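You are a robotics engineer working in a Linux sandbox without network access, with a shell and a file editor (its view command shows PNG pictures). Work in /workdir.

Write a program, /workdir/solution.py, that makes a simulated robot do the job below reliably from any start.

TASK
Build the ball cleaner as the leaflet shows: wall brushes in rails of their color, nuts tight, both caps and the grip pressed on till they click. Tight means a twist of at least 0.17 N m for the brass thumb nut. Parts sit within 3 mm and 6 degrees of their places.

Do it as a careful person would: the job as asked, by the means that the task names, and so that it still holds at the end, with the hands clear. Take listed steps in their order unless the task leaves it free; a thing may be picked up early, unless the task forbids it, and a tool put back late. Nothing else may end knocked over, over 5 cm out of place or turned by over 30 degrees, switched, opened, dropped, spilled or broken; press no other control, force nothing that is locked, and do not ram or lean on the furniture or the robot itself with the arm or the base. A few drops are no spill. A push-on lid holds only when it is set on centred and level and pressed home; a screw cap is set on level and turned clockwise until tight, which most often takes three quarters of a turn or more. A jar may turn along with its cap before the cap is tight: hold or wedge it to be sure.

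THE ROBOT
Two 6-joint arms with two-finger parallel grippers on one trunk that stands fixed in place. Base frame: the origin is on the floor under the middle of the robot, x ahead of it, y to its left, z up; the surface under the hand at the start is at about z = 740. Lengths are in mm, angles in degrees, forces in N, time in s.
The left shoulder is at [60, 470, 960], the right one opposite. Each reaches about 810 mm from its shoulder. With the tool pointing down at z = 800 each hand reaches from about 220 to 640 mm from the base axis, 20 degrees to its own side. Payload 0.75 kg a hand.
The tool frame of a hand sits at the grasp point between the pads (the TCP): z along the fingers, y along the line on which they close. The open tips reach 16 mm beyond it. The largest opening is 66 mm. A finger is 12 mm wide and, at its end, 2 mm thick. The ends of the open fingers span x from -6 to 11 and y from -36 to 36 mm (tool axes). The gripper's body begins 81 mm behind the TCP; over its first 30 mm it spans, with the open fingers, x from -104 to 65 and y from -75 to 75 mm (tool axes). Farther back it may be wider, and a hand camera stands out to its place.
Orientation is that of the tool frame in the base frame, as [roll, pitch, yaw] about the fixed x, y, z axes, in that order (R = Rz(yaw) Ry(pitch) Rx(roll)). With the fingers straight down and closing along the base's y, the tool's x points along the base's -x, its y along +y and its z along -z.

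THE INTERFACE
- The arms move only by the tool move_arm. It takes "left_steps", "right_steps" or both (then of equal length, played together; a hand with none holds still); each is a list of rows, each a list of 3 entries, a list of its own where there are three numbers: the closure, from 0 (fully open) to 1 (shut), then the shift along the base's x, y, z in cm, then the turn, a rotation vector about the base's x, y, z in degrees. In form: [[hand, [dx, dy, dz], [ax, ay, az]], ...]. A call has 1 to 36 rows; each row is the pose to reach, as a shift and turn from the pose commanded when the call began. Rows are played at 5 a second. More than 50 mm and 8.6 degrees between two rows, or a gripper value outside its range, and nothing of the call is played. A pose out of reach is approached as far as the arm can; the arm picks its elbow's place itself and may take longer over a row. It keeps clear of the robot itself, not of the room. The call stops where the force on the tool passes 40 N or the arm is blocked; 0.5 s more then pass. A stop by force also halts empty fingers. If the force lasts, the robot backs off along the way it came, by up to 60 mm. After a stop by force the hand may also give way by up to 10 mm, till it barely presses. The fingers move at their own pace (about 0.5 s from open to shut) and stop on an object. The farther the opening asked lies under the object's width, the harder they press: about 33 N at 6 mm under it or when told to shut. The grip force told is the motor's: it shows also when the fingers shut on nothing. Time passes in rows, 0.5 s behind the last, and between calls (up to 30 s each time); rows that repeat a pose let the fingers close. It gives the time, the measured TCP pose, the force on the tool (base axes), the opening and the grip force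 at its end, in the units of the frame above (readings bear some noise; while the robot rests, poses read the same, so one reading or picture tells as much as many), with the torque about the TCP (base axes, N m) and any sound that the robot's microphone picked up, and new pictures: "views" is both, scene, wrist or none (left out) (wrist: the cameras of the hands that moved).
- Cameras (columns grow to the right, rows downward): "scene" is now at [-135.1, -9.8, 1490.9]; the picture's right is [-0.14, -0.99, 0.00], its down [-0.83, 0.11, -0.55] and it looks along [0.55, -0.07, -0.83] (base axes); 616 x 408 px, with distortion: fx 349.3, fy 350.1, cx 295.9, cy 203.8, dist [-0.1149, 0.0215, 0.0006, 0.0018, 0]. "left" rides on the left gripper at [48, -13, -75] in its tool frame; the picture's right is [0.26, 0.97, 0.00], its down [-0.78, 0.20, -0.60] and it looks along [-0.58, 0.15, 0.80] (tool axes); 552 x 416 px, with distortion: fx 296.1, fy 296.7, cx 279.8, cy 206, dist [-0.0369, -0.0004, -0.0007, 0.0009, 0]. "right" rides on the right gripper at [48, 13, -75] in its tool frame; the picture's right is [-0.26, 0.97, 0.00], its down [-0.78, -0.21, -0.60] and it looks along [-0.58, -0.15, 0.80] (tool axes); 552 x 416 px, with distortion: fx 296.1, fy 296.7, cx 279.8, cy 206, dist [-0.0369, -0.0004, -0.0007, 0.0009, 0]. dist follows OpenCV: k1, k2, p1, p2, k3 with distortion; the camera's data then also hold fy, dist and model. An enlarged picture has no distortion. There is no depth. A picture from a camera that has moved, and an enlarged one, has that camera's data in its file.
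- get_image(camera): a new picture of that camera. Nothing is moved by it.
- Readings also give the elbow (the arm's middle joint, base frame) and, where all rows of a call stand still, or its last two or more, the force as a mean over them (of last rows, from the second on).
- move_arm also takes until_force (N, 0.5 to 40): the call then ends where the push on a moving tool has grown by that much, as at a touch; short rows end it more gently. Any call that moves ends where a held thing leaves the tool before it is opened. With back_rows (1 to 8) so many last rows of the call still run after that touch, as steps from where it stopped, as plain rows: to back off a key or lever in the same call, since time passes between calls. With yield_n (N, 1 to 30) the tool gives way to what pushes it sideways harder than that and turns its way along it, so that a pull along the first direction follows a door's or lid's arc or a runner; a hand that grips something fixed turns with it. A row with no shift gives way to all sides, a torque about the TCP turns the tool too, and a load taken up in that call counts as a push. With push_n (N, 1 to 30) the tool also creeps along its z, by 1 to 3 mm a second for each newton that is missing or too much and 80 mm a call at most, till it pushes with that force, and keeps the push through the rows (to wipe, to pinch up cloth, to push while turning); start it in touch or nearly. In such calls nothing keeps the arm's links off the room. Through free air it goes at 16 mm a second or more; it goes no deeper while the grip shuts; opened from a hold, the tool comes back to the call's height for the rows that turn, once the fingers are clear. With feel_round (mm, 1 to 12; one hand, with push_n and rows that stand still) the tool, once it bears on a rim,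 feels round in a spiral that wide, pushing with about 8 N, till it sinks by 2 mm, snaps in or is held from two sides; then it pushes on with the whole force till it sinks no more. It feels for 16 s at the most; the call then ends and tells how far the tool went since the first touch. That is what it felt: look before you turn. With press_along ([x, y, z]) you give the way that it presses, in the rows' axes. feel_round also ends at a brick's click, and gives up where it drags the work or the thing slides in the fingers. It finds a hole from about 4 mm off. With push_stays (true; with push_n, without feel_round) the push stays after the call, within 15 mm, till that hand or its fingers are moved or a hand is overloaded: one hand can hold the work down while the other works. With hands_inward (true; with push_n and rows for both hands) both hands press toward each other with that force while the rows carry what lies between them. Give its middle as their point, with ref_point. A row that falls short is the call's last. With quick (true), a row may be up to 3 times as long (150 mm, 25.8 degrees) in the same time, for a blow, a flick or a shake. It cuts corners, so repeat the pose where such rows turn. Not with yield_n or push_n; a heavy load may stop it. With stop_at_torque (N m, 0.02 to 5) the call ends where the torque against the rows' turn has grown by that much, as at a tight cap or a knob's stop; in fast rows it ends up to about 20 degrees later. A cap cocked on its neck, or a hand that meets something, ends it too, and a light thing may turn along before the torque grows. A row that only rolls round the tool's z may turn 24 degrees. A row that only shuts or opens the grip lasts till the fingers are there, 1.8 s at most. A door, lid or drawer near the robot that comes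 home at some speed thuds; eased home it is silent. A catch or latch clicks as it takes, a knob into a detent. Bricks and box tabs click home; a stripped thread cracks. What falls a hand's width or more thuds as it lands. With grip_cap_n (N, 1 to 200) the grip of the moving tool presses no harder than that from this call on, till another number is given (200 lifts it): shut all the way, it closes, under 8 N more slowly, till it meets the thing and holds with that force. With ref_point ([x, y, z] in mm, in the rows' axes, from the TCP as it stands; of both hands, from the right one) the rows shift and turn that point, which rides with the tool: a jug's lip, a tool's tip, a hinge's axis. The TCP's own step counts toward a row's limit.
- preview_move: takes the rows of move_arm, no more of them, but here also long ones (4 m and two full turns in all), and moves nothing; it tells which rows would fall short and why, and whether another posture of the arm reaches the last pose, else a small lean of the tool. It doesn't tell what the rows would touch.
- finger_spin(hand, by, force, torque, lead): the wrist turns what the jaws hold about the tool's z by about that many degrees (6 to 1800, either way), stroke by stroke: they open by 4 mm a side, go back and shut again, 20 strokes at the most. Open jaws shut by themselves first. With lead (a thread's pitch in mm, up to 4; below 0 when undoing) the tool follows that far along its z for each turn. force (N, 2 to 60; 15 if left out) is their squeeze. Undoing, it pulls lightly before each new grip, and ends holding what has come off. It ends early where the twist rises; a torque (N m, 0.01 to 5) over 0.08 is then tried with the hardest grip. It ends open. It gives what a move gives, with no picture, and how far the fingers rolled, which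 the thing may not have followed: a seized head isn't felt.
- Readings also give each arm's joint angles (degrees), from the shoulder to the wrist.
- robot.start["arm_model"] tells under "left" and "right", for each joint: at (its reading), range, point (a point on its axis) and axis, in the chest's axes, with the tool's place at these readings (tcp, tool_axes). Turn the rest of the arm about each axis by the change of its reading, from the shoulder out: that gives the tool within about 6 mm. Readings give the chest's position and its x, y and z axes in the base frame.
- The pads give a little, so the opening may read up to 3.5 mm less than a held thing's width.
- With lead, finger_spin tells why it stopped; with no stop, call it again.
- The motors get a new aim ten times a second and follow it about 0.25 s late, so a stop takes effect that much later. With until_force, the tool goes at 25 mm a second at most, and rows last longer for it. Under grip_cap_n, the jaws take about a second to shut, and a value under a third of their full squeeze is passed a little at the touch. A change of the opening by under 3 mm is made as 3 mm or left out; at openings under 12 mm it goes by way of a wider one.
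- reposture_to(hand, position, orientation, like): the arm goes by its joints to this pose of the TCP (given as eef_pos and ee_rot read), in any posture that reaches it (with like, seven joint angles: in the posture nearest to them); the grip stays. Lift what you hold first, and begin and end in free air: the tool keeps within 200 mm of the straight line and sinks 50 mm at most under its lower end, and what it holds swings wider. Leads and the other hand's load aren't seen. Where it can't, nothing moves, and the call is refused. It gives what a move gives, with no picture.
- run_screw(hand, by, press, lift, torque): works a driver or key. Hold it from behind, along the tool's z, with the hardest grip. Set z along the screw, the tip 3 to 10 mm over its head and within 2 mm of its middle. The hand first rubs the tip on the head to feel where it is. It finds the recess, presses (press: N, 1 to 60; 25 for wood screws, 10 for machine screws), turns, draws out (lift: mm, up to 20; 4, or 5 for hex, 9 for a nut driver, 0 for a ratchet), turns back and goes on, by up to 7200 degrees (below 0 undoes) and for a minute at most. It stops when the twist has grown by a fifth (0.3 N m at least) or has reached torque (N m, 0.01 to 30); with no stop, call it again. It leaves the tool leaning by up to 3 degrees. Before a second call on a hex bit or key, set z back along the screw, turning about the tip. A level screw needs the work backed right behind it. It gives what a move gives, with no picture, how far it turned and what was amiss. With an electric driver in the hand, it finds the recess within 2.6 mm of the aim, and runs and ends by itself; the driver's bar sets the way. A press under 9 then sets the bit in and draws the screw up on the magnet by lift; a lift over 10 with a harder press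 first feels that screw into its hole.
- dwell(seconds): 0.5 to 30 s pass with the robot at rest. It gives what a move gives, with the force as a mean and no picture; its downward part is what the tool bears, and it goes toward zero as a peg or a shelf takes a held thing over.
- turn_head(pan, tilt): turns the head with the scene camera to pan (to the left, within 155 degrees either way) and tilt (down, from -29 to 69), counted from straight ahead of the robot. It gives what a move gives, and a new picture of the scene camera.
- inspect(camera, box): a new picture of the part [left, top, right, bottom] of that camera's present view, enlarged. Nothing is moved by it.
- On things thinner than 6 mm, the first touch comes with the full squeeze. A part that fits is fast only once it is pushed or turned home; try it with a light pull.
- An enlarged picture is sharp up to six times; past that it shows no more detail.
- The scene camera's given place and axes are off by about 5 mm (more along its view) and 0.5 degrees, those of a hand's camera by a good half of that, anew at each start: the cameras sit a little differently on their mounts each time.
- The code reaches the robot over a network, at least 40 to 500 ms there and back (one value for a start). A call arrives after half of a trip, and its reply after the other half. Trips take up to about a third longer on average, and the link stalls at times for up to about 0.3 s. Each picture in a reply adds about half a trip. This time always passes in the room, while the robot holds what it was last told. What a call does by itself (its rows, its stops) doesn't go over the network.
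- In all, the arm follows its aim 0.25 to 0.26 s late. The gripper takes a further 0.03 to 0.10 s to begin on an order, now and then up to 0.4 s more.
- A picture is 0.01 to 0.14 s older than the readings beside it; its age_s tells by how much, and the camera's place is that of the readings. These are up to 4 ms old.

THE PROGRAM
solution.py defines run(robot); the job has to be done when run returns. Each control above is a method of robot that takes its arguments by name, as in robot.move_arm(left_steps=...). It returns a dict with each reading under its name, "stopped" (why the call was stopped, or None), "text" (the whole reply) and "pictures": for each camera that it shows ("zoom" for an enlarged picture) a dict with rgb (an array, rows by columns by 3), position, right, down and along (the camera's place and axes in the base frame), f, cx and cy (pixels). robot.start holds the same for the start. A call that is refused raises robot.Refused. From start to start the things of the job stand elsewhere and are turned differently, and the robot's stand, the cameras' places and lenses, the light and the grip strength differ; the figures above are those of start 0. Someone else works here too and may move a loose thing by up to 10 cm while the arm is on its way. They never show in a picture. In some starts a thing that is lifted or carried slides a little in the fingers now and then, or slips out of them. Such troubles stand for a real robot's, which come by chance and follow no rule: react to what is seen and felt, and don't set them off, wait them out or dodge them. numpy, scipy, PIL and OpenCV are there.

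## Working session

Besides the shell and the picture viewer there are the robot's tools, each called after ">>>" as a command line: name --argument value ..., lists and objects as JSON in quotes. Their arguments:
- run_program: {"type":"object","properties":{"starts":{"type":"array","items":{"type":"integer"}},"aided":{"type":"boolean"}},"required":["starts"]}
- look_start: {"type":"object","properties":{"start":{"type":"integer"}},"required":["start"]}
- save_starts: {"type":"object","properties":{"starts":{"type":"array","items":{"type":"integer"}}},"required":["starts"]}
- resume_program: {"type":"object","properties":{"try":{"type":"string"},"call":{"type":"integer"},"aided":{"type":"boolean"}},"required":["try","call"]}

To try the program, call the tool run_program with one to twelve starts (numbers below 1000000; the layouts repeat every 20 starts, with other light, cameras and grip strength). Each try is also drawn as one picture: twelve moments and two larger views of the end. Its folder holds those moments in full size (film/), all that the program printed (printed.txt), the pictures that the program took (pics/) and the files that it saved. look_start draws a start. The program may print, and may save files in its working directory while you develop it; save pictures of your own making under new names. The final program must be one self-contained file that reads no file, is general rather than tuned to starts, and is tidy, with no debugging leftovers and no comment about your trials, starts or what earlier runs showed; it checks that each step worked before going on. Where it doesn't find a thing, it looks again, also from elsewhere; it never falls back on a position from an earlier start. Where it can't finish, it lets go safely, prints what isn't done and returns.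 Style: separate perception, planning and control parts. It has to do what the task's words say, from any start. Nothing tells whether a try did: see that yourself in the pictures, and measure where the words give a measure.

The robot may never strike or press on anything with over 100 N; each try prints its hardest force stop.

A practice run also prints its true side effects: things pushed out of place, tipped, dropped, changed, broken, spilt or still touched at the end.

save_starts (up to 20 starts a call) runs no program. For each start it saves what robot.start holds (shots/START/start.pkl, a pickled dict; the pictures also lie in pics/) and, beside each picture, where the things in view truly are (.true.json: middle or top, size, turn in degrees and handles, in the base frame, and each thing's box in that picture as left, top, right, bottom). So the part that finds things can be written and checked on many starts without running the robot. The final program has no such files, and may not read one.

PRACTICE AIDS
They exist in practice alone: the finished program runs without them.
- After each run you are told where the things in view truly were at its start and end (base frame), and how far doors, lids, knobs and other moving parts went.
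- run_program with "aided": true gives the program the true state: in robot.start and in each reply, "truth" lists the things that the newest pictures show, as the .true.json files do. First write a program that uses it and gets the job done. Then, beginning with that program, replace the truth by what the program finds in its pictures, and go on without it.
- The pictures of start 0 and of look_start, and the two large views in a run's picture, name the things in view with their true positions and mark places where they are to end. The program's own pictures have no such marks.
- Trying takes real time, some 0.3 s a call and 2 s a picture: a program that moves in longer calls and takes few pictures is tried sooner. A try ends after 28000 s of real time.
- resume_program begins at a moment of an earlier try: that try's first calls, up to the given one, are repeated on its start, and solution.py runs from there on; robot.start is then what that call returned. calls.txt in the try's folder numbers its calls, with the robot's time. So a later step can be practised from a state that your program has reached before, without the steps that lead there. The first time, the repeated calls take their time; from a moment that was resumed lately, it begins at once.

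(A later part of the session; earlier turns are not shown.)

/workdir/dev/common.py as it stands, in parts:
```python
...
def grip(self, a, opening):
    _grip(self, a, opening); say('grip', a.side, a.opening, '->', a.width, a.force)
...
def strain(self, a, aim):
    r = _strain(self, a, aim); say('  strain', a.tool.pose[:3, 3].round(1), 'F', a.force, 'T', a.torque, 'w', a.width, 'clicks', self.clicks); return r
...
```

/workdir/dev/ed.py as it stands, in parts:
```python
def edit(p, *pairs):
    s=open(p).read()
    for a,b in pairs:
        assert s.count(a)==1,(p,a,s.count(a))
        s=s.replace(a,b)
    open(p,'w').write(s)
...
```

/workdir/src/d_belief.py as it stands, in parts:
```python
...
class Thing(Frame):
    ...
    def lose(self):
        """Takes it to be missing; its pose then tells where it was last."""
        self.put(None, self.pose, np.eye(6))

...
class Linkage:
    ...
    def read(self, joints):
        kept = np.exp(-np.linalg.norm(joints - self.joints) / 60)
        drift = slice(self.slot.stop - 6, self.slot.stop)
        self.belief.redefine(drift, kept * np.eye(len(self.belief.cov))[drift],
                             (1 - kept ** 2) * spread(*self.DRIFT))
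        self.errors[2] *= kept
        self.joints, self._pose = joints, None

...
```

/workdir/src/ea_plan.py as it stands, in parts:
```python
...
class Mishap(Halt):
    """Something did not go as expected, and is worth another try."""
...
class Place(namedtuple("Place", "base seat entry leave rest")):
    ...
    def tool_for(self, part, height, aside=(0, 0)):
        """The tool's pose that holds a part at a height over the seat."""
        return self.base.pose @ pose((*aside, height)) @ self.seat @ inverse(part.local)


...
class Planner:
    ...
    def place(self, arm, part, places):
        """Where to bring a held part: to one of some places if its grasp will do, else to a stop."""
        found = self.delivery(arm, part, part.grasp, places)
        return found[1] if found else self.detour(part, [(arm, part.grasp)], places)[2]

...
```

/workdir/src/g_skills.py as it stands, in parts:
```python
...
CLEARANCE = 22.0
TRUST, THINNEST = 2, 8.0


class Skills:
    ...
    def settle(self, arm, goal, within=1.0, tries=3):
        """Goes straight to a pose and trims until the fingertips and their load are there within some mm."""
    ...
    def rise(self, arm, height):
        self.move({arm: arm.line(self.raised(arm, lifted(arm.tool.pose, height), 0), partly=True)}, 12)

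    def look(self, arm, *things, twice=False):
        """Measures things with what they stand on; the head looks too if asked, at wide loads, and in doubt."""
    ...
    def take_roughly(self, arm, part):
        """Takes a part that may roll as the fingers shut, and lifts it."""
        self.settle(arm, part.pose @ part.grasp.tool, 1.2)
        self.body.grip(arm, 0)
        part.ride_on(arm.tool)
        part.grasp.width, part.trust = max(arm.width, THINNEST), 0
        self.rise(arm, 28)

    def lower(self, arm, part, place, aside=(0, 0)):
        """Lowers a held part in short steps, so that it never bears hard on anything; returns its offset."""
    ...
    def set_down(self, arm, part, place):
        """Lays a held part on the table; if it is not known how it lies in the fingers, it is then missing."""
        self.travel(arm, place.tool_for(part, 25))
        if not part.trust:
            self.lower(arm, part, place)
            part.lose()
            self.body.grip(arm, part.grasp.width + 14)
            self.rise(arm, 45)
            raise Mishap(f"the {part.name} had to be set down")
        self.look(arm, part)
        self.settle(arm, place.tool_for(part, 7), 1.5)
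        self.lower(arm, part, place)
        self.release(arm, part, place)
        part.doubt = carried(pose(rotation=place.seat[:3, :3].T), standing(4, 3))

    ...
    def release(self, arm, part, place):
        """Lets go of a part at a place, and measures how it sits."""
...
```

```bash
cd /workdir && for s in 5 9; do echo == $s; grep -E "APPROACH|SET DOWN|MISHAP|>>|RELEASED" runs/036_start$s/say.txt | cut -c1-300; done; echo == 3; grep -B12 "slipped" runs/036_start3/say.txt | cut -c1-220; echo == 2; grep -B10 "cannot reach" runs/036_start2/say.txt | cut -c1-220
```

```text
== 5
[5 5.5] ===== APPROACH tub left [-74.   0.  68.] yaw -90 lean 15 tilt 15 w 9 at [505.   1. 739.]
[21 57.3] ===== APPROACH tub right [ 0.  0. 44.] yaw 90 lean 0 tilt 0 w 8 at [348. -14. 739.]
[39 86.2] ===== APPROACH red wall brush left [-1.  0. 55.] yaw 0 lean 18 tilt 18 w 40 at [606. 187. 749.]
[48 99.4]    >> move_arm None || heard: thud
[49 100.7] MISHAP the red wall brush was let go
[58 106.0] MISHAP no hand can bring the red wall brush to its place
[58 106.0] ===== APPROACH red wall brush left [-4.  0.  6.] yaw 180 lean 100 tilt 9 w 40 at [568. 233. 764.]
[70 137.1]   SET DOWN red wall brush [485.  70. 753.] tilt 90
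[78 151.8]   RELEASED red wall brush [-0.1 -0.   0.4  0.1 -1.2  0.4]
[78 151.8] ===== APPROACH red wall brush left [ 0.  0. 30.] yaw -166 lean 120 tilt 30 w 44.5053298313411 at [485.  70. 752.]
[88 162.8]   SET DOWN red wall brush [485. -10. 753.] tilt 90
[98 177.5] MISHAP the red wall brush had to be set down
[107 184.1] ===== APPROACH red wall brush right [-4.  0. 54.] yaw 0 lean 60 tilt 29 w 40 at [480. -16. 752.]
[133 229.1]   RELEASED red wall brush [-0.4  0.1 -2.4 -0.1  0.3 -0.1]
[133 229.1] ===== APPROACH blue wall brush left [-1.  0. 55.] yaw 0 lean 34 tilt 34 w 40 at [676. 187. 747.]
[143 243.4]    >> move_arm None || heard: thud
[144 244.7] MISHAP the blue wall brush was let go
[153 250.2] ===== APPROACH blue wall brush left [ 0.  0. 30.] yaw -166 lean 119 tilt 30 w 44.38500969367146 at [616. 259. 763.]
[163 274.6]   SET DOWN blue wall brush [485. -10. 751.] tilt 90
[170 287.0] MISHAP the blue wall brush had to be set down
[179 293.9] ===== APPROACH blue wall brush left [-4.  0.  6.] yaw 180 lean 120 tilt 31 w 40 at [481. -13. 751.]
[189 320.7]   SET DOWN blue wall brush [315. 120. 751.] tilt 90
[197 334.8]   RELEASED blue wall brush [-0.1  0.1  0.9 -0.3 -1.8  0.5]
[197 334.8] ===== APPROACH blue wall brush left [-4.  0. 54.] yaw 180 lean 60 tilt 32 w 40 at [314. 120. 751.]
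[198 339.2]    >> move_arm None || left hand out of reach, approached as far as the arm can: row 17 (row 17: the arm would meet the robot's body; short by 8.0 mm and 0.0 degrees)
[198 339.2] MISHAP a move was stopped: out of reach
[203 346.9] ===== APPROACH blue wall brush left [-4.  0. 54.] yaw 180 lean 60 tilt 32 w 40 at [314. 120. 751.]
[204 355.3]    >> move_arm None || left hand out of reach, approached as far as the arm can: row 29 (row 29: the arm would meet the robot's body; short by 4.0 mm and 0.0 degrees)
[204 355.3] MISHAP a move was stopped: out of reach
[209 363.0] ===== APPROACH blue wall brush left [-4.  0. 54.] yaw 0 lean 80 tilt 12 w 40 at [314. 120. 751.]
[219 380.0]   SET DOWN blue wall brush [506.  19. 751.] tilt 90
[229 394.8]   RELEASED blue wall brush [-0.5 -0.2 -2.9  0.1  2.3 -0.6]
[229 394.8] ===== APPROACH blue wall brush left [-4.  0. 54.] yaw 0 lean 60 tilt 28 w 40 at [508.  17. 750.]
[253 424.6]   RELEASED blue wall brush [ 0.2  0.   0.3 -0.1  0.9  0.2]
== 9
[5 5.7] ===== APPROACH tub left [-74.   0.  68.] yaw -90 lean 15 tilt 15 w 9 at [479.  23. 740.]
[22 54.0] ===== APPROACH tub right [ 0.  0. 44.] yaw 90 lean 0 tilt 0 w 8 at [342. -12. 740.]
[39 82.3] ===== APPROACH red wall brush left [-1.  0. 55.] yaw 0 lean 18 tilt 18 w 40 at [605. 188. 749.]
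[49 97.3] MISHAP the red wall brush was let go
[58 102.5] MISHAP no hand can bring the red wall brush to its place
[58 102.5] ===== APPROACH red wall brush left [-1.  0. 55.] yaw 0 lean 18 tilt 18 w 40 at [601. 188. 748.]
[81 146.3]   RELEASED red wall brush [ 0.5 -0.3  0.2  0.  -0.6 -0.1]
[81 146.3] ===== APPROACH blue wall brush left [-1.  0. 55.] yaw 0 lean 34 tilt 34 w 40 at [672. 189. 748.]
[92 165.1]    >> move_arm None || heard: thud
[93 166.7] MISHAP the blue wall brush was let go
[102 172.3] ===== APPROACH blue wall brush left [ 0.  0. 30.] yaw 22 lean 62 tilt 30 w 49.23025858058054 at [651. 205. 759.]
[112 198.9]   SET DOWN blue wall brush [485. -70. 753.] tilt 90
[120 212.6] MISHAP the blue wall brush had to be set down
[129 219.6] ===== APPROACH blue wall brush left [-4.  0.  6.] yaw 180 lean 120 tilt 30 w 40 at [478. -16. 753.]
[138 244.8]   SET DOWN blue wall brush [315. 160. 753.] tilt 90
[147 260.9]   RELEASED blue wall brush [ 0.1  0.   0.8  0.3 -1.2  0.3]
[147 260.9] ===== APPROACH blue wall brush left [-4.  0. 54.] yaw 180 lean 60 tilt 31 w 40 at [314. 160. 753.]
[148 265.5]    >> move_arm None || left hand out of reach, approached as far as the arm can: row 18 (row 18: the arm would meet the robot's body; short by 8.0 mm and 0.0 degrees)
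[148 265.5] MISHAP a move was stopped: out of reach
[153 273.3] ===== APPROACH blue wall brush left [-4.  0. 54.] yaw 180 lean 60 tilt 31 w 40 at [314. 160. 753.]
[154 282.2]    >> move_arm None || left hand out of reach, approached as far as the arm can: row 29 (row 29: the arm would meet the robot's body; short by 4.0 mm and 0.0 degrees)
[154 282.2] MISHAP a move was stopped: out of reach
[159 290.0] ===== APPROACH blue wall brush left [-4.  0.  6.] yaw 0 lean 60 tilt 31 w 40 at [314. 160. 753.]
[169 307.0]   SET DOWN blue wall brush [506.  19. 753.] tilt 90
[177 320.4]   RELEASED blue wall brush [ 0.  -0.1  0.8 -0.3 -0.2  0. ]
[177 320.4] ===== APPROACH blue wall brush left [-4.  0. 54.] yaw 0 lean 60 tilt 30 w 40 at [506.  19. 753.]
[202 351.7]   RELEASED blue wall brush [-0.4 -0.2 -2.3  0.3  0.3 -0.2]
== 3
[77 137.3]   fit scene seal ring share 0.69 n 488 twist [ -0.8  -0.4 -12.8   0.    0.2  -0.1] 0.1s 
[77 137.3]   HUNT seal ring [276. 198.] True [272.  200.1 739.7] tilt 0 20s
[77 137.3]     TRUE {'name': 'seal ring', 'centre': [281.0, 201.0, 742.0], 'size': [188.0, 178.0, 5.0], 'yaw': -91.0, 'tilt': 0, 'foot_top_z': [740.0, 745.0]}
[77 137.3] ===== APPROACH seal ring left [ 0. 75.  4.] yaw 0 lean 0 tilt 0 w 9 at [272. 200. 740.]
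[78 164.4] move l by [ -67.4 -263.7 -180.3] off [-0.1  5.6 -3.7] Fz 2.4 w 26.7
[79 164.4]   fit left seal ring share 0.71 n 90 twist [ 2.4 -2.8  6.5 -0.3 -0.1 -0.5] 0.1s 
[80 166.0] move l by [  2.8  -8.2 -15.3] off [0.  0.6 0.8] Fz 1.3 w 26.7
[81 166.0]   fit left seal ring share 0.71 n 116 twist [ 0.1  0.4 -1.4  0.4  0.5  0. ] 0.1s 
[82 167.6] move l by [  0.1  -0.3 -14.4] off [-0.  -1.   0.6] Fz 2.1 w 26.7
[83 169.1] grip left 0 -> 7.7 [-2.3  2.9  0.6]
[84 170.9]    >> move_arm stopped in row 4 (left hand): the held thing left the tool; the commanded pose is now the measured one || stopped in row 4 (left hand): the held thing left the tool; the commanded pose is now th
[84 170.9] move l by [-0.  0. 28.] off [ 1.  -1.8  0.2] Fz 0.5 w 0.0
[84 170.9] MISHAP the seal ring slipped out of the fingers
== 2
[93 166.9]   fit scene nut share 0.85 n 75 twist [-2.4  0.5 -2.6  0.   0.   0. ] 0.0s 
[93 166.9]   fit scene shaft cap share 0.87 n 59 twist [-1.9  0.6 -2.2 -0.  -0.1  0. ] 0.0s 
[93 166.9] SURVEY 2s missing ['nut'] board [554. 309. 739.] 1; board [ 563. -284.  739.] 179; tub [291. -42. 739.] 8; lid [ 595. -346.  763.] -1; seal ring [592. 373. 757.] 1; floor brush [589. 372. 748.] 1; rotor [463. 
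[95 166.9]   SIGHT nut 1.18 [480. -38. 738.] y-0 t0 | 1.18 [480. -38. 738.] y0 t0 | 1.15 [478. -38. 739.] y-0 t0 | 1.15 [478. -38. 739.] y0 t0
[95 166.9]   REALIGN False
[95 166.9]   fit scene nut share 0.68 n 121 twist [ 1.4  0.1 -1.8 -0.3  0.1 -2.5] 0.1s 
[95 166.9]   HUNT nut [487. -39.] True [482.3 -38.4 758.3] tilt 179 5s
[95 166.9] ===== APPROACH nut left [ 0.  0. 10.] yaw 100 lean 130 tilt 49 w 25 at [482. -38. 758.]
[96 187.2] move l by [ 142.2 -567.  -173.1] off [-2.7 -2.  -2.7] Fz 2.7 w 35.8
[97 187.2]   fit left nut share 0.74 n 102 twist [-2.9 -0.3  3.  -0.9  0.5  7.6] 0.1s 
[97 187.2] MISHAP the left arm cannot reach [486. -33. 778.]
```

```bash
cd /workdir && python3 - <<'E'
exec(open('dev/ed.py').read())
edit('src/g_skills.py',
('''        if not part.trust:
            self.lower(arm, part, place)
            part.lose()
            self.body.grip(arm, part.grasp.width + 14)
            self.rise(arm, 45)
            raise Mishap(f"the {part.name} had to be set down")
        self.look(arm, part)
        self.settle(arm, place.tool_for(part, 7), 1.5)
        self.lower(arm, part, place)
        self.release(arm, part, place)
''','''        if part.trust:
            self.look(arm, part)
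            self.settle(arm, place.tool_for(part, 7), 1.5)
        self.lower(arm, part, place)
        self.body.strain(arm, arm.joints)
        if not part.trust:
            part.lose()
            self.body.grip(arm, part.grasp.width + 12)
            self.rise(arm, 45)
            raise Mishap(f"the {part.name} had to be set down")
        self.release(arm, part, place)
'''),
('''TRUST, THINNEST = 2, 8.0
''','''# A part that is taken in a proper grasp is set down once so many looks at it in the fingers have failed.
TRUST = 3
THINNEST_PART = 8.0
'''),
('max(arm.width, THINNEST)','max(arm.width, THINNEST_PART)'))
E
for f in src/*.py; do diff /tmp/src_033b/$(basename $f) $f; done; ./build.sh dev/y5.py
```

```text
92c92,93
<     and `misses` where a hand has looked for it in vain.
---
>     `misses` where a hand has looked for it in vain, and `trust` how many more looks at it in the fingers
>     may fail before it has to be set down.
100c101,102
<         self.doubt, self.grasp, self.fast, self.fallen, self.misses = None, None, False, False, []
---
>         self.doubt, self.grasp, self.fast, self.fallen = None, None, False, False
>         self.misses, self.trust = [], 0
17c17,18
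<     `flat` faces also fix its turn in the fingers. Dear grasps open less, to get into tight places.
---
>     `flat` faces also fix its turn in the fingers; in a `rough` grasp it may roll any way.
>     Dear grasps open less, to get into tight places.
20,21c21,22
<     def __init__(self, frame, lean, width, flat, cost):
<         self.lean, self.width, self.flat, self.cost = lean, width, flat, cost
---
>     def __init__(self, frame, lean, width, flat, cost, rough=False):
>         self.lean, self.width, self.flat, self.cost, self.rough = lean, width, flat, cost, rough
26c27
<         return Grasp(offset @ self.frame, self.lean, self.width, self.flat, self.cost)
---
>         return Grasp(offset @ self.frame, self.lean, self.width, self.flat, self.cost, self.rough)
105a107,118
> def rough_grasps(part):
>     """Grasps right across the middle of a part as it lies, whatever its shape is there."""
>     points, found = apply(part.pose, part.model.points), []
>     for yaw in range(0, 360, 15):
>         frame = upright(*points.mean(0), yaw)
>         along, across, _ = apply(inverse(frame), points).T
>         width = 2 * np.abs(across[np.abs(along) < 8]).max(initial=0)
>         found += [Grasp(inverse(part.pose) @ frame, lean, width, False, cost + lean / 10, rough=True)
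>                   for lean in (0, 15, 30, 42, 54) for cost in (0, 8) if 0 < width < OPEN - 6]
>     return found
> 
> 
251c264
<     def stops(self, part, poses):
---
>     def stops(self, part, poses, leave=0):
264c277
<         return [Place(self.scene.table, upright(*spot, 0, yaw) @ rest, 0, 0, 0) for rest in poses
---
>         return [Place(self.scene.table, upright(*spot, 0, yaw) @ rest, 0, leave, 0) for rest in poses
284c297
<         """One of some arms and grasps, and a stop on the way to some places; with no places, any stop will do.
---
>         """One of some arms and grasps, and a stop on the way to some places.
285a299
>         With no places, any stop will do, even one over which the fingertips let go of the part a little early.
291c305
<             else self.stops(part, rests(part.name))
---
>             else self.stops(part, rests(part.name)) + self.stops(part, rests(part.name), TIP)
300c314,320
<         """The arm and the grasp that take a part to its seat, or else to a stop on the way there."""
---
>         """The arm and the grasp that take a part to its seat, or else to a stop on the way there.
> 
>         Where there is none even after a second search for the part, a rough grasp takes it to any stop.
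>         """
>         def to_stop(choices, onward):
>             return self.detour(part, [hold[1:] for hold in self.holds(part, part.pose, choices)], onward)[:2]
> 
302,303c322,325
<         return self.direct(part, places) or self.detour(
<             part, [hold[1:] for hold in self.holds(part, part.pose, GRASPS[part.name])], places)[:2]
---
>         try:
>             return self.direct(part, places) or to_stop(GRASPS[part.name], places)
>         except Mishap:
>             return to_stop(rough_grasps(part) if part.misses else [], [])
15a16,18
> # A part that is taken in a proper grasp is set down once so many looks at it in the fingers have failed.
> TRUST = 3
> THINNEST_PART = 8.0
128a132
>                 load.trust = max(0, load.trust - 1)
171c175
<         grasp = part.grasp
---
>         grasp, part.trust = part.grasp, TRUST
180a185,192
>     def take_roughly(self, arm, part):
>         """Takes a part that may roll as the fingers shut, and lifts it."""
>         self.settle(arm, part.pose @ part.grasp.tool, 1.2)
>         self.body.grip(arm, 0)
>         part.ride_on(arm.tool)
>         part.grasp.width, part.trust = max(arm.width, THINNEST_PART), 0
>         self.rise(arm, 28)
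> 
219c231
<         """Lays a held part on the table."""
---
>         """Lays a held part on the table; if it is not known how it lies in the fingers, it is then missing."""
221,222c233,235
<         self.look(arm, part)
<         self.settle(arm, place.tool_for(part, 7), 1.5)
---
>         if part.trust:
>             self.look(arm, part)
>             self.settle(arm, place.tool_for(part, 7), 1.5)
223a237,242
>         self.body.strain(arm, arm.joints)
>         if not part.trust:
>             part.lose()
>             self.body.grip(arm, part.grasp.width + 12)
>             self.rise(arm, 45)
>             raise Mishap(f"the {part.name} had to be set down")
5c5
< TRIES = 8
---
> TRIES = 10
87,88c87,89
<             self.skills.take(arm, part)
<         place = self.planner.place(arm, part, self.planner.seats(part, step))
---
>             take = self.skills.take_roughly if grasp.rough else self.skills.take
>             take(arm, part)
>         place = self.planner.place(arm, part, self.planner.seats(part, step) if part.trust else [])
179c180
<         for _ in range(3):
---
>         for _ in range(5):
```

>>> run_program --starts '[7,11,13,14,15,16]' --aided true

```text
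start 7: the program ran to its end; ended at 426 s after 243 calls; force stops 0; side effects: none; picture: runs/037_start7/film.png
truly, at the start (base frame, mm): ball cleaner tub middle [519.0, 3.0, 791.0], turned -82.0 degrees; round floor brush middle [605.0, 362.0, 761.0], turned -90.0 degrees; red wall brush middle [460.0, 185.0, 779.0], turned -90.0 degrees; red wall brush middle [600.0, 185.0, 779.0], turned -90.0 degrees; blue wall brush middle [530.0, 185.0, 779.0], turned -90.0 degrees; blue wall brush middle [670.0, 185.0, 779.0], turned -90.0 degrees; paddle rotor middle [473.0, 291.0, 793.0], turned -30.0 degrees; seal ring middle [615.0, 362.0, 763.0], turned -90.0 degrees; teal bushing middle [472.0, 405.0, 758.0], turned -90.0 degrees; ball cleaner lid middle [615.0, -342.0, 769.0], turned -90.0 degrees; crank arm middle [465.0, -275.0, 767.0], turned -90.0 degrees; brass thumb nut middle [675.0, -155.0, 757.0], turned -90.0 degrees; brass thumb nut middle [610.0, -155.0, 757.0], turned -90.0 degrees; brass thumb nut middle [545.0, -155.0, 757.0], turned -90.0 degrees; green port cap middle [472.0, -168.0, 755.0], turned -90.0 degrees; black shaft cap middle [530.0, -218.0, 757.0], turned -90.0 degrees
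truly, at the end (base frame, mm): ball cleaner tub middle [289.0, -37.0, 791.0], turned -82.0 degrees; round floor brush middle [605.0, 362.0, 761.0], turned -90.0 degrees; red wall brush middle [460.0, 185.0, 779.0], turned -90.0 degrees; red wall brush middle [600.0, 185.0, 779.0], turned -90.0 degrees; blue wall brush middle [530.0, 185.0, 779.0], turned -90.0 degrees; blue wall brush middle [670.0, 185.0, 779.0], turned -90.0 degrees; paddle rotor middle [473.0, 291.0, 793.0], turned -30.0 degrees; seal ring middle [298.0, -36.0, 820.0], turned -82.0 degrees; teal bushing middle [288.0, -38.0, 832.0], turned -77.0 degrees; ball cleaner lid middle [298.0, -37.0, 831.0], turned -82.0 degrees; crank arm middle [462.0, -274.0, 767.0], turned -90.0 degrees; brass thumb nut middle [673.0, -156.0, 757.0], turned -90.0 degrees; brass thumb nut middle [608.0, -156.0, 757.0], turned -90.0 degrees; brass thumb nut middle [543.0, -155.0, 757.0], turned -90.0 degrees; green port cap middle [470.0, -168.0, 755.0], turned -90.0 degrees; black shaft cap middle [528.0, -218.0, 757.0], turned -90.0 degrees
OK seal ring 31
Trouble: the lid is not where it was.
Trouble: the lid is not where it was.
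Trouble: the lid is not where it was.
Trouble: the lid had to be set down.
Trouble: a move was stopped: out of reach.
OK lid 122
Trouble: the bushing was let go.
Trouble: the bushing is not where it was.
ROUGH bushing [542. 385. 768.] tilt 179 w 30
  held 29.0
Trouble: the bushing had to be set down.
OK bushing 177

start 11: the program ran to its end; ended at 368 s after 234 calls; force stops 0; side effects: none; picture: runs/037_start11/film.png
truly, at the start (base frame, mm): ball cleaner tub middle [531.0, -4.0, 791.0], turned -91.0 degrees; round floor brush middle [589.0, 373.0, 761.0], turned -89.0 degrees; red wall brush middle [448.0, 193.0, 779.0], turned -89.0 degrees; red wall brush middle [588.0, 196.0, 779.0], turned -89.0 degrees; blue wall brush middle [518.0, 195.0, 779.0], turned -89.0 degrees; blue wall brush middle [658.0, 198.0, 779.0], turned -89.0 degrees; paddle rotor middle [459.0, 300.0, 793.0], turned -29.0 degrees; seal ring middle [599.0, 373.0, 763.0], turned -89.0 degrees; teal bushing middle [455.0, 414.0, 758.0], turned -89.0 degrees; ball cleaner lid middle [615.0, -342.0, 769.0], turned -90.0 degrees; crank arm middle [465.0, -274.0, 767.0], turned -90.0 degrees; brass thumb nut middle [675.0, -155.0, 757.0], turned -90.0 degrees; brass thumb nut middle [610.0, -155.0, 757.0], turned -90.0 degrees; brass thumb nut middle [545.0, -155.0, 757.0], turned -90.0 degrees; green port cap middle [472.0, -168.0, 755.0], turned -90.0 degrees; black shaft cap middle [530.0, -218.0, 757.0], turned -90.0 degrees
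truly, at the end (base frame, mm): ball cleaner tub middle [292.0, -35.0, 791.0], turned -87.0 degrees; round floor brush middle [588.0, 374.0, 761.0], turned -89.0 degrees; red wall brush middle [447.0, 193.0, 779.0], turned -89.0 degrees; red wall brush middle [587.0, 197.0, 779.0], turned -89.0 degrees; blue wall brush middle [517.0, 195.0, 779.0], turned -89.0 degrees; blue wall brush middle [657.0, 199.0, 779.0], turned -89.0 degrees; paddle rotor middle [458.0, 300.0, 793.0], turned -29.0 degrees; seal ring middle [359.0, 466.0, 748.0], turned -87.0 degrees; teal bushing middle [290.0, -35.0, 827.0], turned 112.0 degrees; ball cleaner lid middle [300.0, -35.0, 826.0], turned -87.0 degrees; crank arm middle [462.0, -282.0, 767.0], turned -89.0 degrees; brass thumb nut middle [669.0, -159.0, 757.0], turned -89.0 degrees; brass thumb nut middle [604.0, -160.0, 757.0], turned -89.0 degrees; brass thumb nut middle [540.0, -161.0, 757.0], turned -89.0 degrees; green port cap middle [467.0, -176.0, 755.0], turned -89.0 degrees; black shaft cap middle [526.0, -224.0, 757.0], turned -89.0 degrees
Trouble: the seal ring is not where it was.
Trouble: the seal ring is not where it was.
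Trouble: the seal ring is not where it was.
Trouble: no hand can bring the seal ring to its place.
Trouble: no hand can bring the seal ring to its place.
Trouble: no hand can bring the seal ring to its place.
Trouble: no hand can bring the seal ring to its place.
Trouble: no hand can bring the seal ring to its place.
Trouble: no hand can bring the seal ring to its place.
Trouble: no hand can bring the seal ring to its place.
GIVEN UP seal ring no hand can bring the seal ring to its place
Trouble: no hand can bring the seal ring to its place.
Trouble: no hand can bring the seal ring to its place.
Trouble: no hand can bring the seal ring to its place.
Trouble: no hand can bring the seal ring to its place.
Trouble: no hand can bring the seal ring to its place.
Trouble: the lid is not where it was.
Trouble: the lid is not where it was.
Trouble: the lid is not where it was.
Trouble: the lid had to be set down.
OK lid 117
Trouble: the bushing was let go.
Trouble: the seal ring slipped out of the fingers.
ROUGH bushing [450. 419. 751.] tilt 1 w 30
  held 27.5
Trouble: the bushing had to be set down.
OK bushing 103

start 13: the program ran to its end; ended at 251 s after 144 calls; force stops 0; side effects: none; picture: runs/037_start13/film.png
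truly, at the start (base frame, mm): ball cleaner tub middle [507.0, 3.0, 791.0], turned -86.0 degrees; round floor brush middle [591.0, 359.0, 761.0], turned -88.0 degrees; red wall brush middle [451.0, 178.0, 779.0], turned -88.0 degrees; red wall brush middle [591.0, 182.0, 779.0], turned -88.0 degrees; blue wall brush middle [521.0, 180.0, 779.0], turned -88.0 degrees; blue wall brush middle [661.0, 184.0, 779.0], turned -88.0 degrees; paddle rotor middle [461.0, 285.0, 793.0], turned -28.0 degrees; seal ring middle [601.0, 359.0, 763.0], turned -88.0 degrees; teal bushing middle [456.0, 398.0, 758.0], turned -88.0 degrees; ball cleaner lid middle [615.0, -342.0, 769.0], turned -90.0 degrees; crank arm middle [465.0, -275.0, 767.0], turned -90.0 degrees; brass thumb nut middle [675.0, -155.0, 757.0], turned -90.0 degrees; brass thumb nut middle [610.0, -155.0, 757.0], turned -90.0 degrees; brass thumb nut middle [545.0, -155.0, 757.0], turned -90.0 degrees; green port cap middle [472.0, -168.0, 755.0], turned -90.0 degrees; black shaft cap middle [530.0, -218.0, 757.0], turned -90.0 degrees
truly, at the end (base frame, mm): ball cleaner tub middle [292.0, -38.0, 791.0], turned -83.0 degrees; round floor brush middle [589.0, 360.0, 761.0], turned -88.0 degrees; red wall brush middle [449.0, 179.0, 779.0], turned -88.0 degrees; red wall brush middle [335.0, -74.0, 786.0], turned 52.0 degrees; blue wall brush middle [519.0, 181.0, 779.0], turned -88.0 degrees; blue wall brush middle [254.0, -83.0, 786.0], turned 141.0 degrees; paddle rotor middle [459.0, 286.0, 793.0], turned -28.0 degrees; seal ring middle [600.0, 360.0, 763.0], turned -88.0 degrees; teal bushing middle [455.0, 400.0, 758.0], turned -88.0 degrees; ball cleaner lid middle [615.0, -342.0, 769.0], turned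 -90.0 degrees; crank arm middle [465.0, -275.0, 767.0], turned -90.0 degrees; brass thumb nut middle [675.0, -155.0, 757.0], turned -90.0 degrees; brass thumb nut middle [610.0, -155.0, 757.0], turned -90.0 degrees; brass thumb nut middle [545.0, -155.0, 757.0], turned -90.0 degrees; green port cap middle [472.0, -168.0, 755.0], turned -90.0 degrees; black shaft cap middle [530.0, -218.0, 757.0], turned -90.0 degrees
Trouble: the red wall brush was let go.
ROUGH red wall brush [535. 115. 756.] tilt 91 w 49
  held 35.3
Trouble: the red wall brush had to be set down.
OK red wall brush 105
Trouble: the blue wall brush was let go.
OK blue wall brush 57

start 14: the program ran to its end; ended at 598 s after 287 calls; force stops 0; side effects: none; picture: runs/037_start14/film.png
truly, at the start (base frame, mm): ball cleaner tub middle [529.0, 18.0, 791.0], turned -94.0 degrees; round floor brush middle [600.0, 374.0, 761.0], turned -90.0 degrees; red wall brush middle [455.0, 197.0, 779.0], turned -90.0 degrees; red wall brush middle [595.0, 197.0, 779.0], turned -90.0 degrees; blue wall brush middle [525.0, 197.0, 779.0], turned -90.0 degrees; blue wall brush middle [665.0, 196.0, 779.0], turned -90.0 degrees; paddle rotor middle [468.0, 303.0, 793.0], turned -30.0 degrees; seal ring middle [611.0, 373.0, 763.0], turned -90.0 degrees; teal bushing middle [468.0, 417.0, 758.0], turned -90.0 degrees; ball cleaner lid middle [615.0, -342.0, 769.0], turned -90.0 degrees; crank arm middle [465.0, -274.0, 767.0], turned -90.0 degrees; brass thumb nut middle [675.0, -155.0, 757.0], turned -90.0 degrees; brass thumb nut middle [610.0, -155.0, 757.0], turned -90.0 degrees; brass thumb nut middle [545.0, -155.0, 757.0], turned -90.0 degrees; green port cap middle [472.0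, -168.0, 755.0], turned -90.0 degrees; black shaft cap middle [530.0, -218.0, 757.0], turned -90.0 degrees
truly, at the end (base frame, mm): ball cleaner tub middle [278.0, -38.0, 791.0], turned -88.0 degrees; round floor brush middle [600.0, 374.0, 761.0], turned -90.0 degrees; red wall brush middle [455.0, 197.0, 779.0], turned -90.0 degrees; red wall brush middle [595.0, 197.0, 779.0], turned -90.0 degrees; blue wall brush middle [525.0, 197.0, 779.0], turned -90.0 degrees; blue wall brush middle [665.0, 196.0, 779.0], turned -90.0 degrees; paddle rotor middle [468.0, 303.0, 793.0], turned -30.0 degrees; seal ring middle [611.0, 373.0, 763.0], turned -90.0 degrees; teal bushing middle [468.0, 417.0, 758.0], turned -90.0 degrees; ball cleaner lid middle [615.0, -342.0, 769.0], turned -90.0 degrees; crank arm middle [464.0, -275.0, 767.0], turned -90.0 degrees; brass thumb nut middle [364.0, -34.0, 843.0], turned -15.0 degrees; brass thumb nut middle [544.0, -155.0, 757.0], turned -90.0 degrees; green port cap middle [471.0, -169.0, 755.0], turned -90.0 degrees; black shaft cap middle [529.0, -218.0, 757.0], turned -90.0 degrees; red crank grip middle [470.0, -391.0, 769.0], turned -90.0 degrees
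Trouble: the nut was let go.
ROUGH nut [ 642. -169.  766.] tilt 180 w 25
  held 24.0
Trouble: the nut had to be set down.
OK nut 156
Trouble: the nut was let go.
ROUGH nut [ 604. -159.  746.] tilt 2 w 25
  held 24.0
Trouble: the nut had to be set down.
Trouble: the fingers missed the nut.

start 15: the program ran to its end; ended at 386 s after 238 calls; force stops 0; side effects: none; picture: runs/037_start15/film.png
truly, at the start (base frame, mm): ball cleaner tub middle [488.0, 14.0, 791.0], turned -90.0 degrees; round floor brush middle [597.0, 375.0, 761.0], turned -89.0 degrees; red wall brush middle [455.0, 196.0, 779.0], turned -89.0 degrees; red wall brush middle [595.0, 198.0, 779.0], turned -89.0 degrees; blue wall brush middle [525.0, 197.0, 779.0], turned -89.0 degrees; blue wall brush middle [665.0, 198.0, 779.0], turned -89.0 degrees; paddle rotor middle [466.0, 302.0, 793.0], turned -29.0 degrees; seal ring middle [608.0, 375.0, 763.0], turned -89.0 degrees; teal bushing middle [464.0, 416.0, 758.0], turned -89.0 degrees; ball cleaner lid middle [615.0, -342.0, 769.0], turned -90.0 degrees; crank arm middle [465.0, -275.0, 767.0], turned -90.0 degrees; brass thumb nut middle [675.0, -155.0, 757.0], turned -90.0 degrees; brass thumb nut middle [610.0, -155.0, 757.0], turned -90.0 degrees; brass thumb nut middle [545.0, -155.0, 757.0], turned -90.0 degrees; green port cap middle [472.0, -168.0, 755.0], turned -90.0 degrees; black shaft cap middle [530.0, -218.0, 757.0], turned -90.0 degrees
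truly, at the end (base frame, mm): ball cleaner tub middle [294.0, -42.0, 791.0], turned -83.0 degrees; round floor brush middle [597.0, 375.0, 761.0], turned -89.0 degrees; red wall brush middle [455.0, 196.0, 779.0], turned -89.0 degrees; red wall brush middle [595.0, 198.0, 779.0], turned -89.0 degrees; blue wall brush middle [525.0, 197.0, 779.0], turned -89.0 degrees; blue wall brush middle [665.0, 198.0, 779.0], turned -89.0 degrees; paddle rotor middle [466.0, 302.0, 793.0], turned -29.0 degrees; seal ring middle [303.0, -41.0, 820.0], turned -83.0 degrees; teal bushing middle [292.0, -41.0, 832.0], turned 17.0 degrees; ball cleaner lid middle [303.0, -41.0, 831.0], turned -83.0 degrees; crank arm middle [464.0, -275.0, 767.0], turned -90.0 degrees; brass thumb nut middle [675.0, -155.0, 757.0], turned -90.0 degrees; brass thumb nut middle [610.0, -155.0, 757.0], turned -90.0 degrees; brass thumb nut middle [545.0, -155.0, 757.0], turned -90.0 degrees; green port cap middle [472.0, -168.0, 755.0], turned -90.0 degrees; black shaft cap middle [530.0, -218.0, 757.0], turned -90.0 degrees
OK seal ring 29
Trouble: the lid is not where it was.
Trouble: the lid is not where it was.
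Trouble: the lid is not where it was.
Trouble: the lid had to be set down.
OK lid 121
Trouble: the bushing was let go.
ROUGH bushing [482. 416. 763.] tilt 91 w 35
  held 28.1
Trouble: the bushing slipped out of the fingers.
OK bushing 141

start 16: the program ran to its end; ended at 334 s after 185 calls; force stops 0; side effects: none; picture: runs/037_start16/film.png
truly, at the start (base frame, mm): ball cleaner tub middle [501.0, 27.0, 791.0], turned -89.0 degrees; round floor brush middle [599.0, 362.0, 761.0], turned -89.0 degrees; red wall brush middle [456.0, 184.0, 779.0], turned -89.0 degrees; red wall brush middle [596.0, 185.0, 779.0], turned -89.0 degrees; blue wall brush middle [526.0, 185.0, 779.0], turned -89.0 degrees; blue wall brush middle [666.0, 186.0, 779.0], turned -89.0 degrees; paddle rotor middle [468.0, 290.0, 793.0], turned -29.0 degrees; seal ring middle [610.0, 362.0, 763.0], turned -89.0 degrees; teal bushing middle [466.0, 404.0, 758.0], turned -89.0 degrees; ball cleaner lid middle [615.0, -342.0, 769.0], turned -90.0 degrees; crank arm middle [465.0, -274.0, 767.0], turned -90.0 degrees; brass thumb nut middle [675.0, -155.0, 757.0], turned -90.0 degrees; brass thumb nut middle [610.0, -155.0, 757.0], turned -90.0 degrees; brass thumb nut middle [545.0, -155.0, 757.0], turned -90.0 degrees; green port cap middle [472.0, -168.0, 755.0], turned -90.0 degrees; black shaft cap middle [530.0, -218.0, 757.0], turned -90.0 degrees
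truly, at the end (base frame, mm): ball cleaner tub middle [286.0, -31.0, 791.0], turned -82.0 degrees; round floor brush middle [599.0, 363.0, 761.0], turned -89.0 degrees; red wall brush middle [456.0, 184.0, 779.0], turned -89.0 degrees; red wall brush middle [596.0, 185.0, 779.0], turned -89.0 degrees; blue wall brush middle [526.0, 185.0, 779.0], turned -89.0 degrees; blue wall brush middle [666.0, 186.0, 779.0], turned -89.0 degrees; paddle rotor middle [468.0, 290.0, 793.0], turned -29.0 degrees; seal ring middle [610.0, 362.0, 763.0], turned -89.0 degrees; teal bushing middle [466.0, 404.0, 758.0], turned -89.0 degrees; ball cleaner lid middle [614.0, -343.0, 769.0], turned -89.0 degrees; crank arm middle [463.0, -277.0, 767.0], turned -89.0 degrees; brass thumb nut middle [371.0, -20.0, 843.0], turned -67.0 degrees; brass thumb nut middle [265.0, -117.0, 843.0], turned 14.0 degrees; brass thumb nut middle [542.0, -156.0, 757.0], turned -89.0 degrees; green port cap middle [469.0, -170.0, 755.0], turned -89.0 degrees; black shaft cap middle [528.0, -219.0, 757.0], turned -89.0 degrees
Trouble: the nut was let go.
ROUGH nut [ 676. -161.  749.] tilt 2 w 25
  held 23.8
Trouble: the nut had to be set down.
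OK nut 104
Trouble: the nut was let go.
ROUGH nut [ 612. -162.  754.] tilt 54 w 28
  held 22.8
Trouble: the nut had to be set down.
OK nut 113
```

```bash
cd /workdir && grep -E "APPROACH|SET DOWN|MISHAP|>>|RELEASED|HUNT|TRUE|grip |TIME" runs/037_start14/say.txt | tail -62 | cut -c1-260; ls runs/037_start14/ | grep o_ | tail -50 | tr '\n' ' '
```

```text
[208 392.8]     TRUE {'name': 'brass thumb nut', 'centre': [444.0, -40.0, 748.0], 'size': [25.0, 25.0, 17.0], 'yaw': 1.0, 'tilt': 0, 'foot_top_z': [740.0, 757.0]}
[209 392.8]   HUNT nut [292 390] False [446.1 -39.6 738. ] tilt 0 1s
[211 392.8]   HUNT nut [ 292 -390] False [446.1 -39.6 738. ] tilt 0 2s
[212 392.8]   HUNT nut [578   0] False [446.1 -39.6 738. ] tilt 0 6s
[212 392.8]     TRUE {'name': 'brass thumb nut', 'centre': [364.0, -34.0, 843.0], 'size': [25.0, 25.0, 17.0], 'yaw': -15.0, 'tilt': 0, 'foot_top_z': [835.0, 852.0]}
[212 392.8]     TRUE {'name': 'brass thumb nut', 'centre': [444.0, -40.0, 748.0], 'size': [25.0, 25.0, 17.0], 'yaw': 1.0, 'tilt': 0, 'foot_top_z': [740.0, 757.0]}
[212 392.8]     TRUE {'name': 'brass thumb nut', 'centre': [544.0, -155.0, 757.0], 'size': [25.0, 25.0, 17.0], 'yaw': -90.0, 'tilt': 0, 'foot_top_z': [749.0, 766.0]}
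[216 392.8]   HUNT nut [578 390] False [446.1 -39.6 738. ] tilt 0 8s
[219 392.8]   HUNT nut [ 578 -390] False [446.1 -39.6 738. ] tilt 0 3s
[221 440.2]   HUNT nut [446. -40.] False [446.1 -39.6 738. ] tilt 0 5s
[221 440.2]     TRUE {'name': 'brass thumb nut', 'centre': [364.0, -34.0, 843.0], 'size': [25.0, 25.0, 17.0], 'yaw': -15.0, 'tilt': 0, 'foot_top_z': [835.0, 852.0]}
[221 440.2]     TRUE {'name': 'brass thumb nut', 'centre': [444.0, -40.0, 748.0], 'size': [25.0, 25.0, 17.0], 'yaw': 1.0, 'tilt': 0, 'foot_top_z': [740.0, 757.0]}
[221 440.2]     TRUE {'name': 'brass thumb nut', 'centre': [544.0, -155.0, 757.0], 'size': [25.0, 25.0, 17.0], 'yaw': -90.0, 'tilt': 0, 'foot_top_z': [749.0, 766.0]}
[223 447.4]   HUNT nut [280. -40.] False [446.1 -39.6 738. ] tilt 0 3s
[223 447.4]     TRUE {'name': 'brass thumb nut', 'centre': [364.0, -34.0, 843.0], 'size': [25.0, 25.0, 17.0], 'yaw': -15.0, 'tilt': 0, 'foot_top_z': [835.0, 852.0]}
[225 452.6]   HUNT nut [420. -40.] False [446.1 -39.6 738. ] tilt 0 1s
[225 452.6]     TRUE {'name': 'brass thumb nut', 'centre': [364.0, -34.0, 843.0], 'size': [25.0, 25.0, 17.0], 'yaw': -15.0, 'tilt': 0, 'foot_top_z': [835.0, 852.0]}
[225 452.6]     TRUE {'name': 'brass thumb nut', 'centre': [444.0, -40.0, 748.0], 'size': [25.0, 25.0, 17.0], 'yaw': 1.0, 'tilt': 0, 'foot_top_z': [740.0, 757.0]}
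[225 452.6]     TRUE {'name': 'brass thumb nut', 'centre': [544.0, -155.0, 757.0], 'size': [25.0, 25.0, 17.0], 'yaw': -90.0, 'tilt': 0, 'foot_top_z': [749.0, 766.0]}
[228 462.9]   HUNT nut [280. 100.] False [446.1 -39.6 738. ] tilt 0 0s
[228 462.9]     TRUE {'name': 'brass thumb nut', 'centre': [364.0, -34.0, 843.0], 'size': [25.0, 25.0, 17.0], 'yaw': -15.0, 'tilt': 0, 'foot_top_z': [835.0, 852.0]}
[228 462.9]     TRUE {'name': 'brass thumb nut', 'centre': [444.0, -40.0, 748.0], 'size': [25.0, 25.0, 17.0], 'yaw': 1.0, 'tilt': 0, 'foot_top_z': [740.0, 757.0]}
[230 467.8]   HUNT nut [ 280. -180.] False [446.1 -39.6 738. ] tilt 0 1s
[230 467.8]     TRUE {'name': 'brass thumb nut', 'centre': [364.0, -34.0, 843.0], 'size': [25.0, 25.0, 17.0], 'yaw': -15.0, 'tilt': 0, 'foot_top_z': [835.0, 852.0]}
[230 467.8]     TRUE {'name': 'brass thumb nut', 'centre': [444.0, -40.0, 748.0], 'size': [25.0, 25.0, 17.0], 'yaw': 1.0, 'tilt': 0, 'foot_top_z': [740.0, 757.0]}
[232 472.4]   HUNT nut [571. 310.] False [446.1 -39.6 738. ] tilt 0 2s
[234 478.0]   HUNT nut [ 572. -285.] False [446.1 -39.6 738. ] tilt 0 0s
[234 478.0]     TRUE {'name': 'brass thumb nut', 'centre': [544.0, -155.0, 757.0], 'size': [25.0, 25.0, 17.0], 'yaw': -90.0, 'tilt': 0, 'foot_top_z': [749.0, 766.0]}
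[239 483.4]   fit scene grip share 0.84 n 106 twist [-2.6  1.6 -3.1  0.   0.   0. ] 0.0s 
[239 483.4] SURVEY 1s missing ['nut'] board [570. 309. 739.] 180; board [ 572. -285.  739.] 180; tub [280. -41. 740.] 2; lid [ 606. -347.  763.] -0; seal ring [610. 373. 757.] -0; floor brush [607. 371. 749.] 180; rotor [479. 310. 748.] 60; red wall brush [466
[241 483.4]   HUNT nut [446. -40.] False [446.1 -39.6 738. ] tilt 0 10s
[241 483.4]     TRUE {'name': 'brass thumb nut', 'centre': [364.0, -34.0, 843.0], 'size': [25.0, 25.0, 17.0], 'yaw': -15.0, 'tilt': 0, 'foot_top_z': [835.0, 852.0]}
[241 483.4]     TRUE {'name': 'brass thumb nut', 'centre': [444.0, -40.0, 748.0], 'size': [25.0, 25.0, 17.0], 'yaw': 1.0, 'tilt': 0, 'foot_top_z': [740.0, 757.0]}
[241 483.4]     TRUE {'name': 'brass thumb nut', 'centre': [544.0, -155.0, 757.0], 'size': [25.0, 25.0, 17.0], 'yaw': -90.0, 'tilt': 0, 'foot_top_z': [749.0, 766.0]}
[243 483.4]   HUNT nut [292   0] False [446.1 -39.6 738. ] tilt 0 10s
[243 483.4]     TRUE {'name': 'brass thumb nut', 'centre': [364.0, -34.0, 843.0], 'size': [25.0, 25.0, 17.0], 'yaw': -15.0, 'tilt': 0, 'foot_top_z': [835.0, 852.0]}
[243 483.4]     TRUE {'name': 'brass thumb nut', 'centre': [444.0, -40.0, 748.0], 'size': [25.0, 25.0, 17.0], 'yaw': 1.0, 'tilt': 0, 'foot_top_z': [740.0, 757.0]}
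[244 483.4]   HUNT nut [292 390] False [446.1 -39.6 738. ] tilt 0 1s
[247 483.4]   HUNT nut [ 292 -390] False [446.1 -39.6 738. ] tilt 0 3s
[249 483.4]   HUNT nut [578   0] False [446.1 -39.6 738. ] tilt 0 10s
[249 483.4]     TRUE {'name': 'brass thumb nut', 'centre': [364.0, -34.0, 843.0], 'size': [25.0, 25.0, 17.0], 'yaw': -15.0, 'tilt': 0, 'foot_top_z': [835.0, 852.0]}
[249 483.4]     TRUE {'name': 'brass thumb nut', 'centre': [444.0, -40.0, 748.0], 'size': [25.0, 25.0, 17.0], 'yaw': 1.0, 'tilt': 0, 'foot_top_z': [740.0, 757.0]}
[249 483.4]     TRUE {'name': 'brass thumb nut', 'centre': [544.0, -155.0, 757.0], 'size': [25.0, 25.0, 17.0], 'yaw': -90.0, 'tilt': 0, 'foot_top_z': [749.0, 766.0]}
[253 483.4]   HUNT nut [578 390] True [610.8 344.7 767.1] tilt 45 7s
[253 483.4] ===== APPROACH nut left [ 0.  0. 11.] yaw 20 lean 42 tilt 11 w 25 at [611. 345. 767.]
[259 537.4] grip left 0 -> 0.0 [ 1.9 -1.5  2. ]
[259 537.4] MISHAP the fingers missed the nut
[264 542.5]   fit scene grip share 0.81 n 105 twist [-2.4  1.6 -2.9 -0.   0.  -0. ] 0.0s 
[264 542.5] SURVEY 2s missing ['nut'] board [570. 310. 740.] 180; board [ 572. -285.  739.] 180; tub [280. -41. 740.] 2; lid [ 606. -347.  763.] -0; seal ring [610. 373. 757.] -0; floor brush [606. 371. 749.] 180; rotor [479. 310. 748.] 60; red wall brush [466
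[268 542.5]   HUNT nut [603. 349.] False [603.2 348.9 768.4] tilt 45 7s
[271 542.5]   HUNT nut [292   0] False [603.2 348.9 768.4] tilt 45 15s
[271 542.5]     TRUE {'name': 'brass thumb nut', 'centre': [364.0, -34.0, 843.0], 'size': [25.0, 25.0, 17.0], 'yaw': -15.0, 'tilt': 0, 'foot_top_z': [835.0, 852.0]}
[271 542.5]     TRUE {'name': 'brass thumb nut', 'centre': [444.0, -40.0, 748.0], 'size': [25.0, 25.0, 17.0], 'yaw': 1.0, 'tilt': 0, 'foot_top_z': [740.0, 757.0]}
[272 542.5]   HUNT nut [292 390] False [603.2 348.9 768.4] tilt 45 1s
[276 542.5]   HUNT nut [ 292 -390] False [603.2 348.9 768.4] tilt 45 4s
[278 542.5]   HUNT nut [578   0] False [603.2 348.9 768.4] tilt 45 10s
[278 542.5]     TRUE {'name': 'brass thumb nut', 'centre': [364.0, -34.0, 843.0], 'size': [25.0, 25.0, 17.0], 'yaw': -15.0, 'tilt': 0, 'foot_top_z': [835.0, 852.0]}
[278 542.5]     TRUE {'name': 'brass thumb nut', 'centre': [444.0, -40.0, 748.0], 'size': [25.0, 25.0, 17.0], 'yaw': 1.0, 'tilt': 0, 'foot_top_z': [740.0, 757.0]}
[278 542.5]     TRUE {'name': 'brass thumb nut', 'centre': [544.0, -155.0, 757.0], 'size': [25.0, 25.0, 17.0], 'yaw': -90.0, 'tilt': 0, 'foot_top_z': [749.0, 766.0]}
[282 542.5]   HUNT nut [578 390] False [603.2 348.9 768.4] tilt 45 7s
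[286 542.5]   HUNT nut [ 578 -390] False [603.2 348.9 768.4] tilt 45 2s
[287 597.5] TIME UP
o_084_scene.jpg o_086_left.jpg o_088_left.jpg o_094_left.jpg o_096_left.jpg o_103_left.jpg o_106_right.jpg o_110_right.jpg o_115_right.jpg o_117_right.jpg o_119_right.jpg o_125_right.jpg o_127_right.jpg o_129_right.jpg o_133_right.jpg o_138_scene.jpg o_139_scene.jpg o_140_scene.jpg o_142_scene.jpg o_144_right.jpg o_148_right.jpg o_165_scene.jpg o_166_scene.jpg o_167_scene.jpg o_187_right.jpg o_189_right.jpg o_191_right.jpg o_193_left.jpg o_195_right.jpg o_197_left.jpg o_199_right.jpg o_202_scene.jpg o_203_scene.jpg o_204_scene.jpg o_221_right.jpg o_223_right.jpg o_225_right.jpg o_228_left.jpg o_230_right.jpg o_232_left.jpg o_234_right.jpg o_237_scene.jpg o_238_scene.jpg o_239_scene.jpg o_253_scene.jpg o_255_left.jpg o_257_left.jpg o_262_scene.jpg o_263_scene.jpg o_264_scene.jpg 
```

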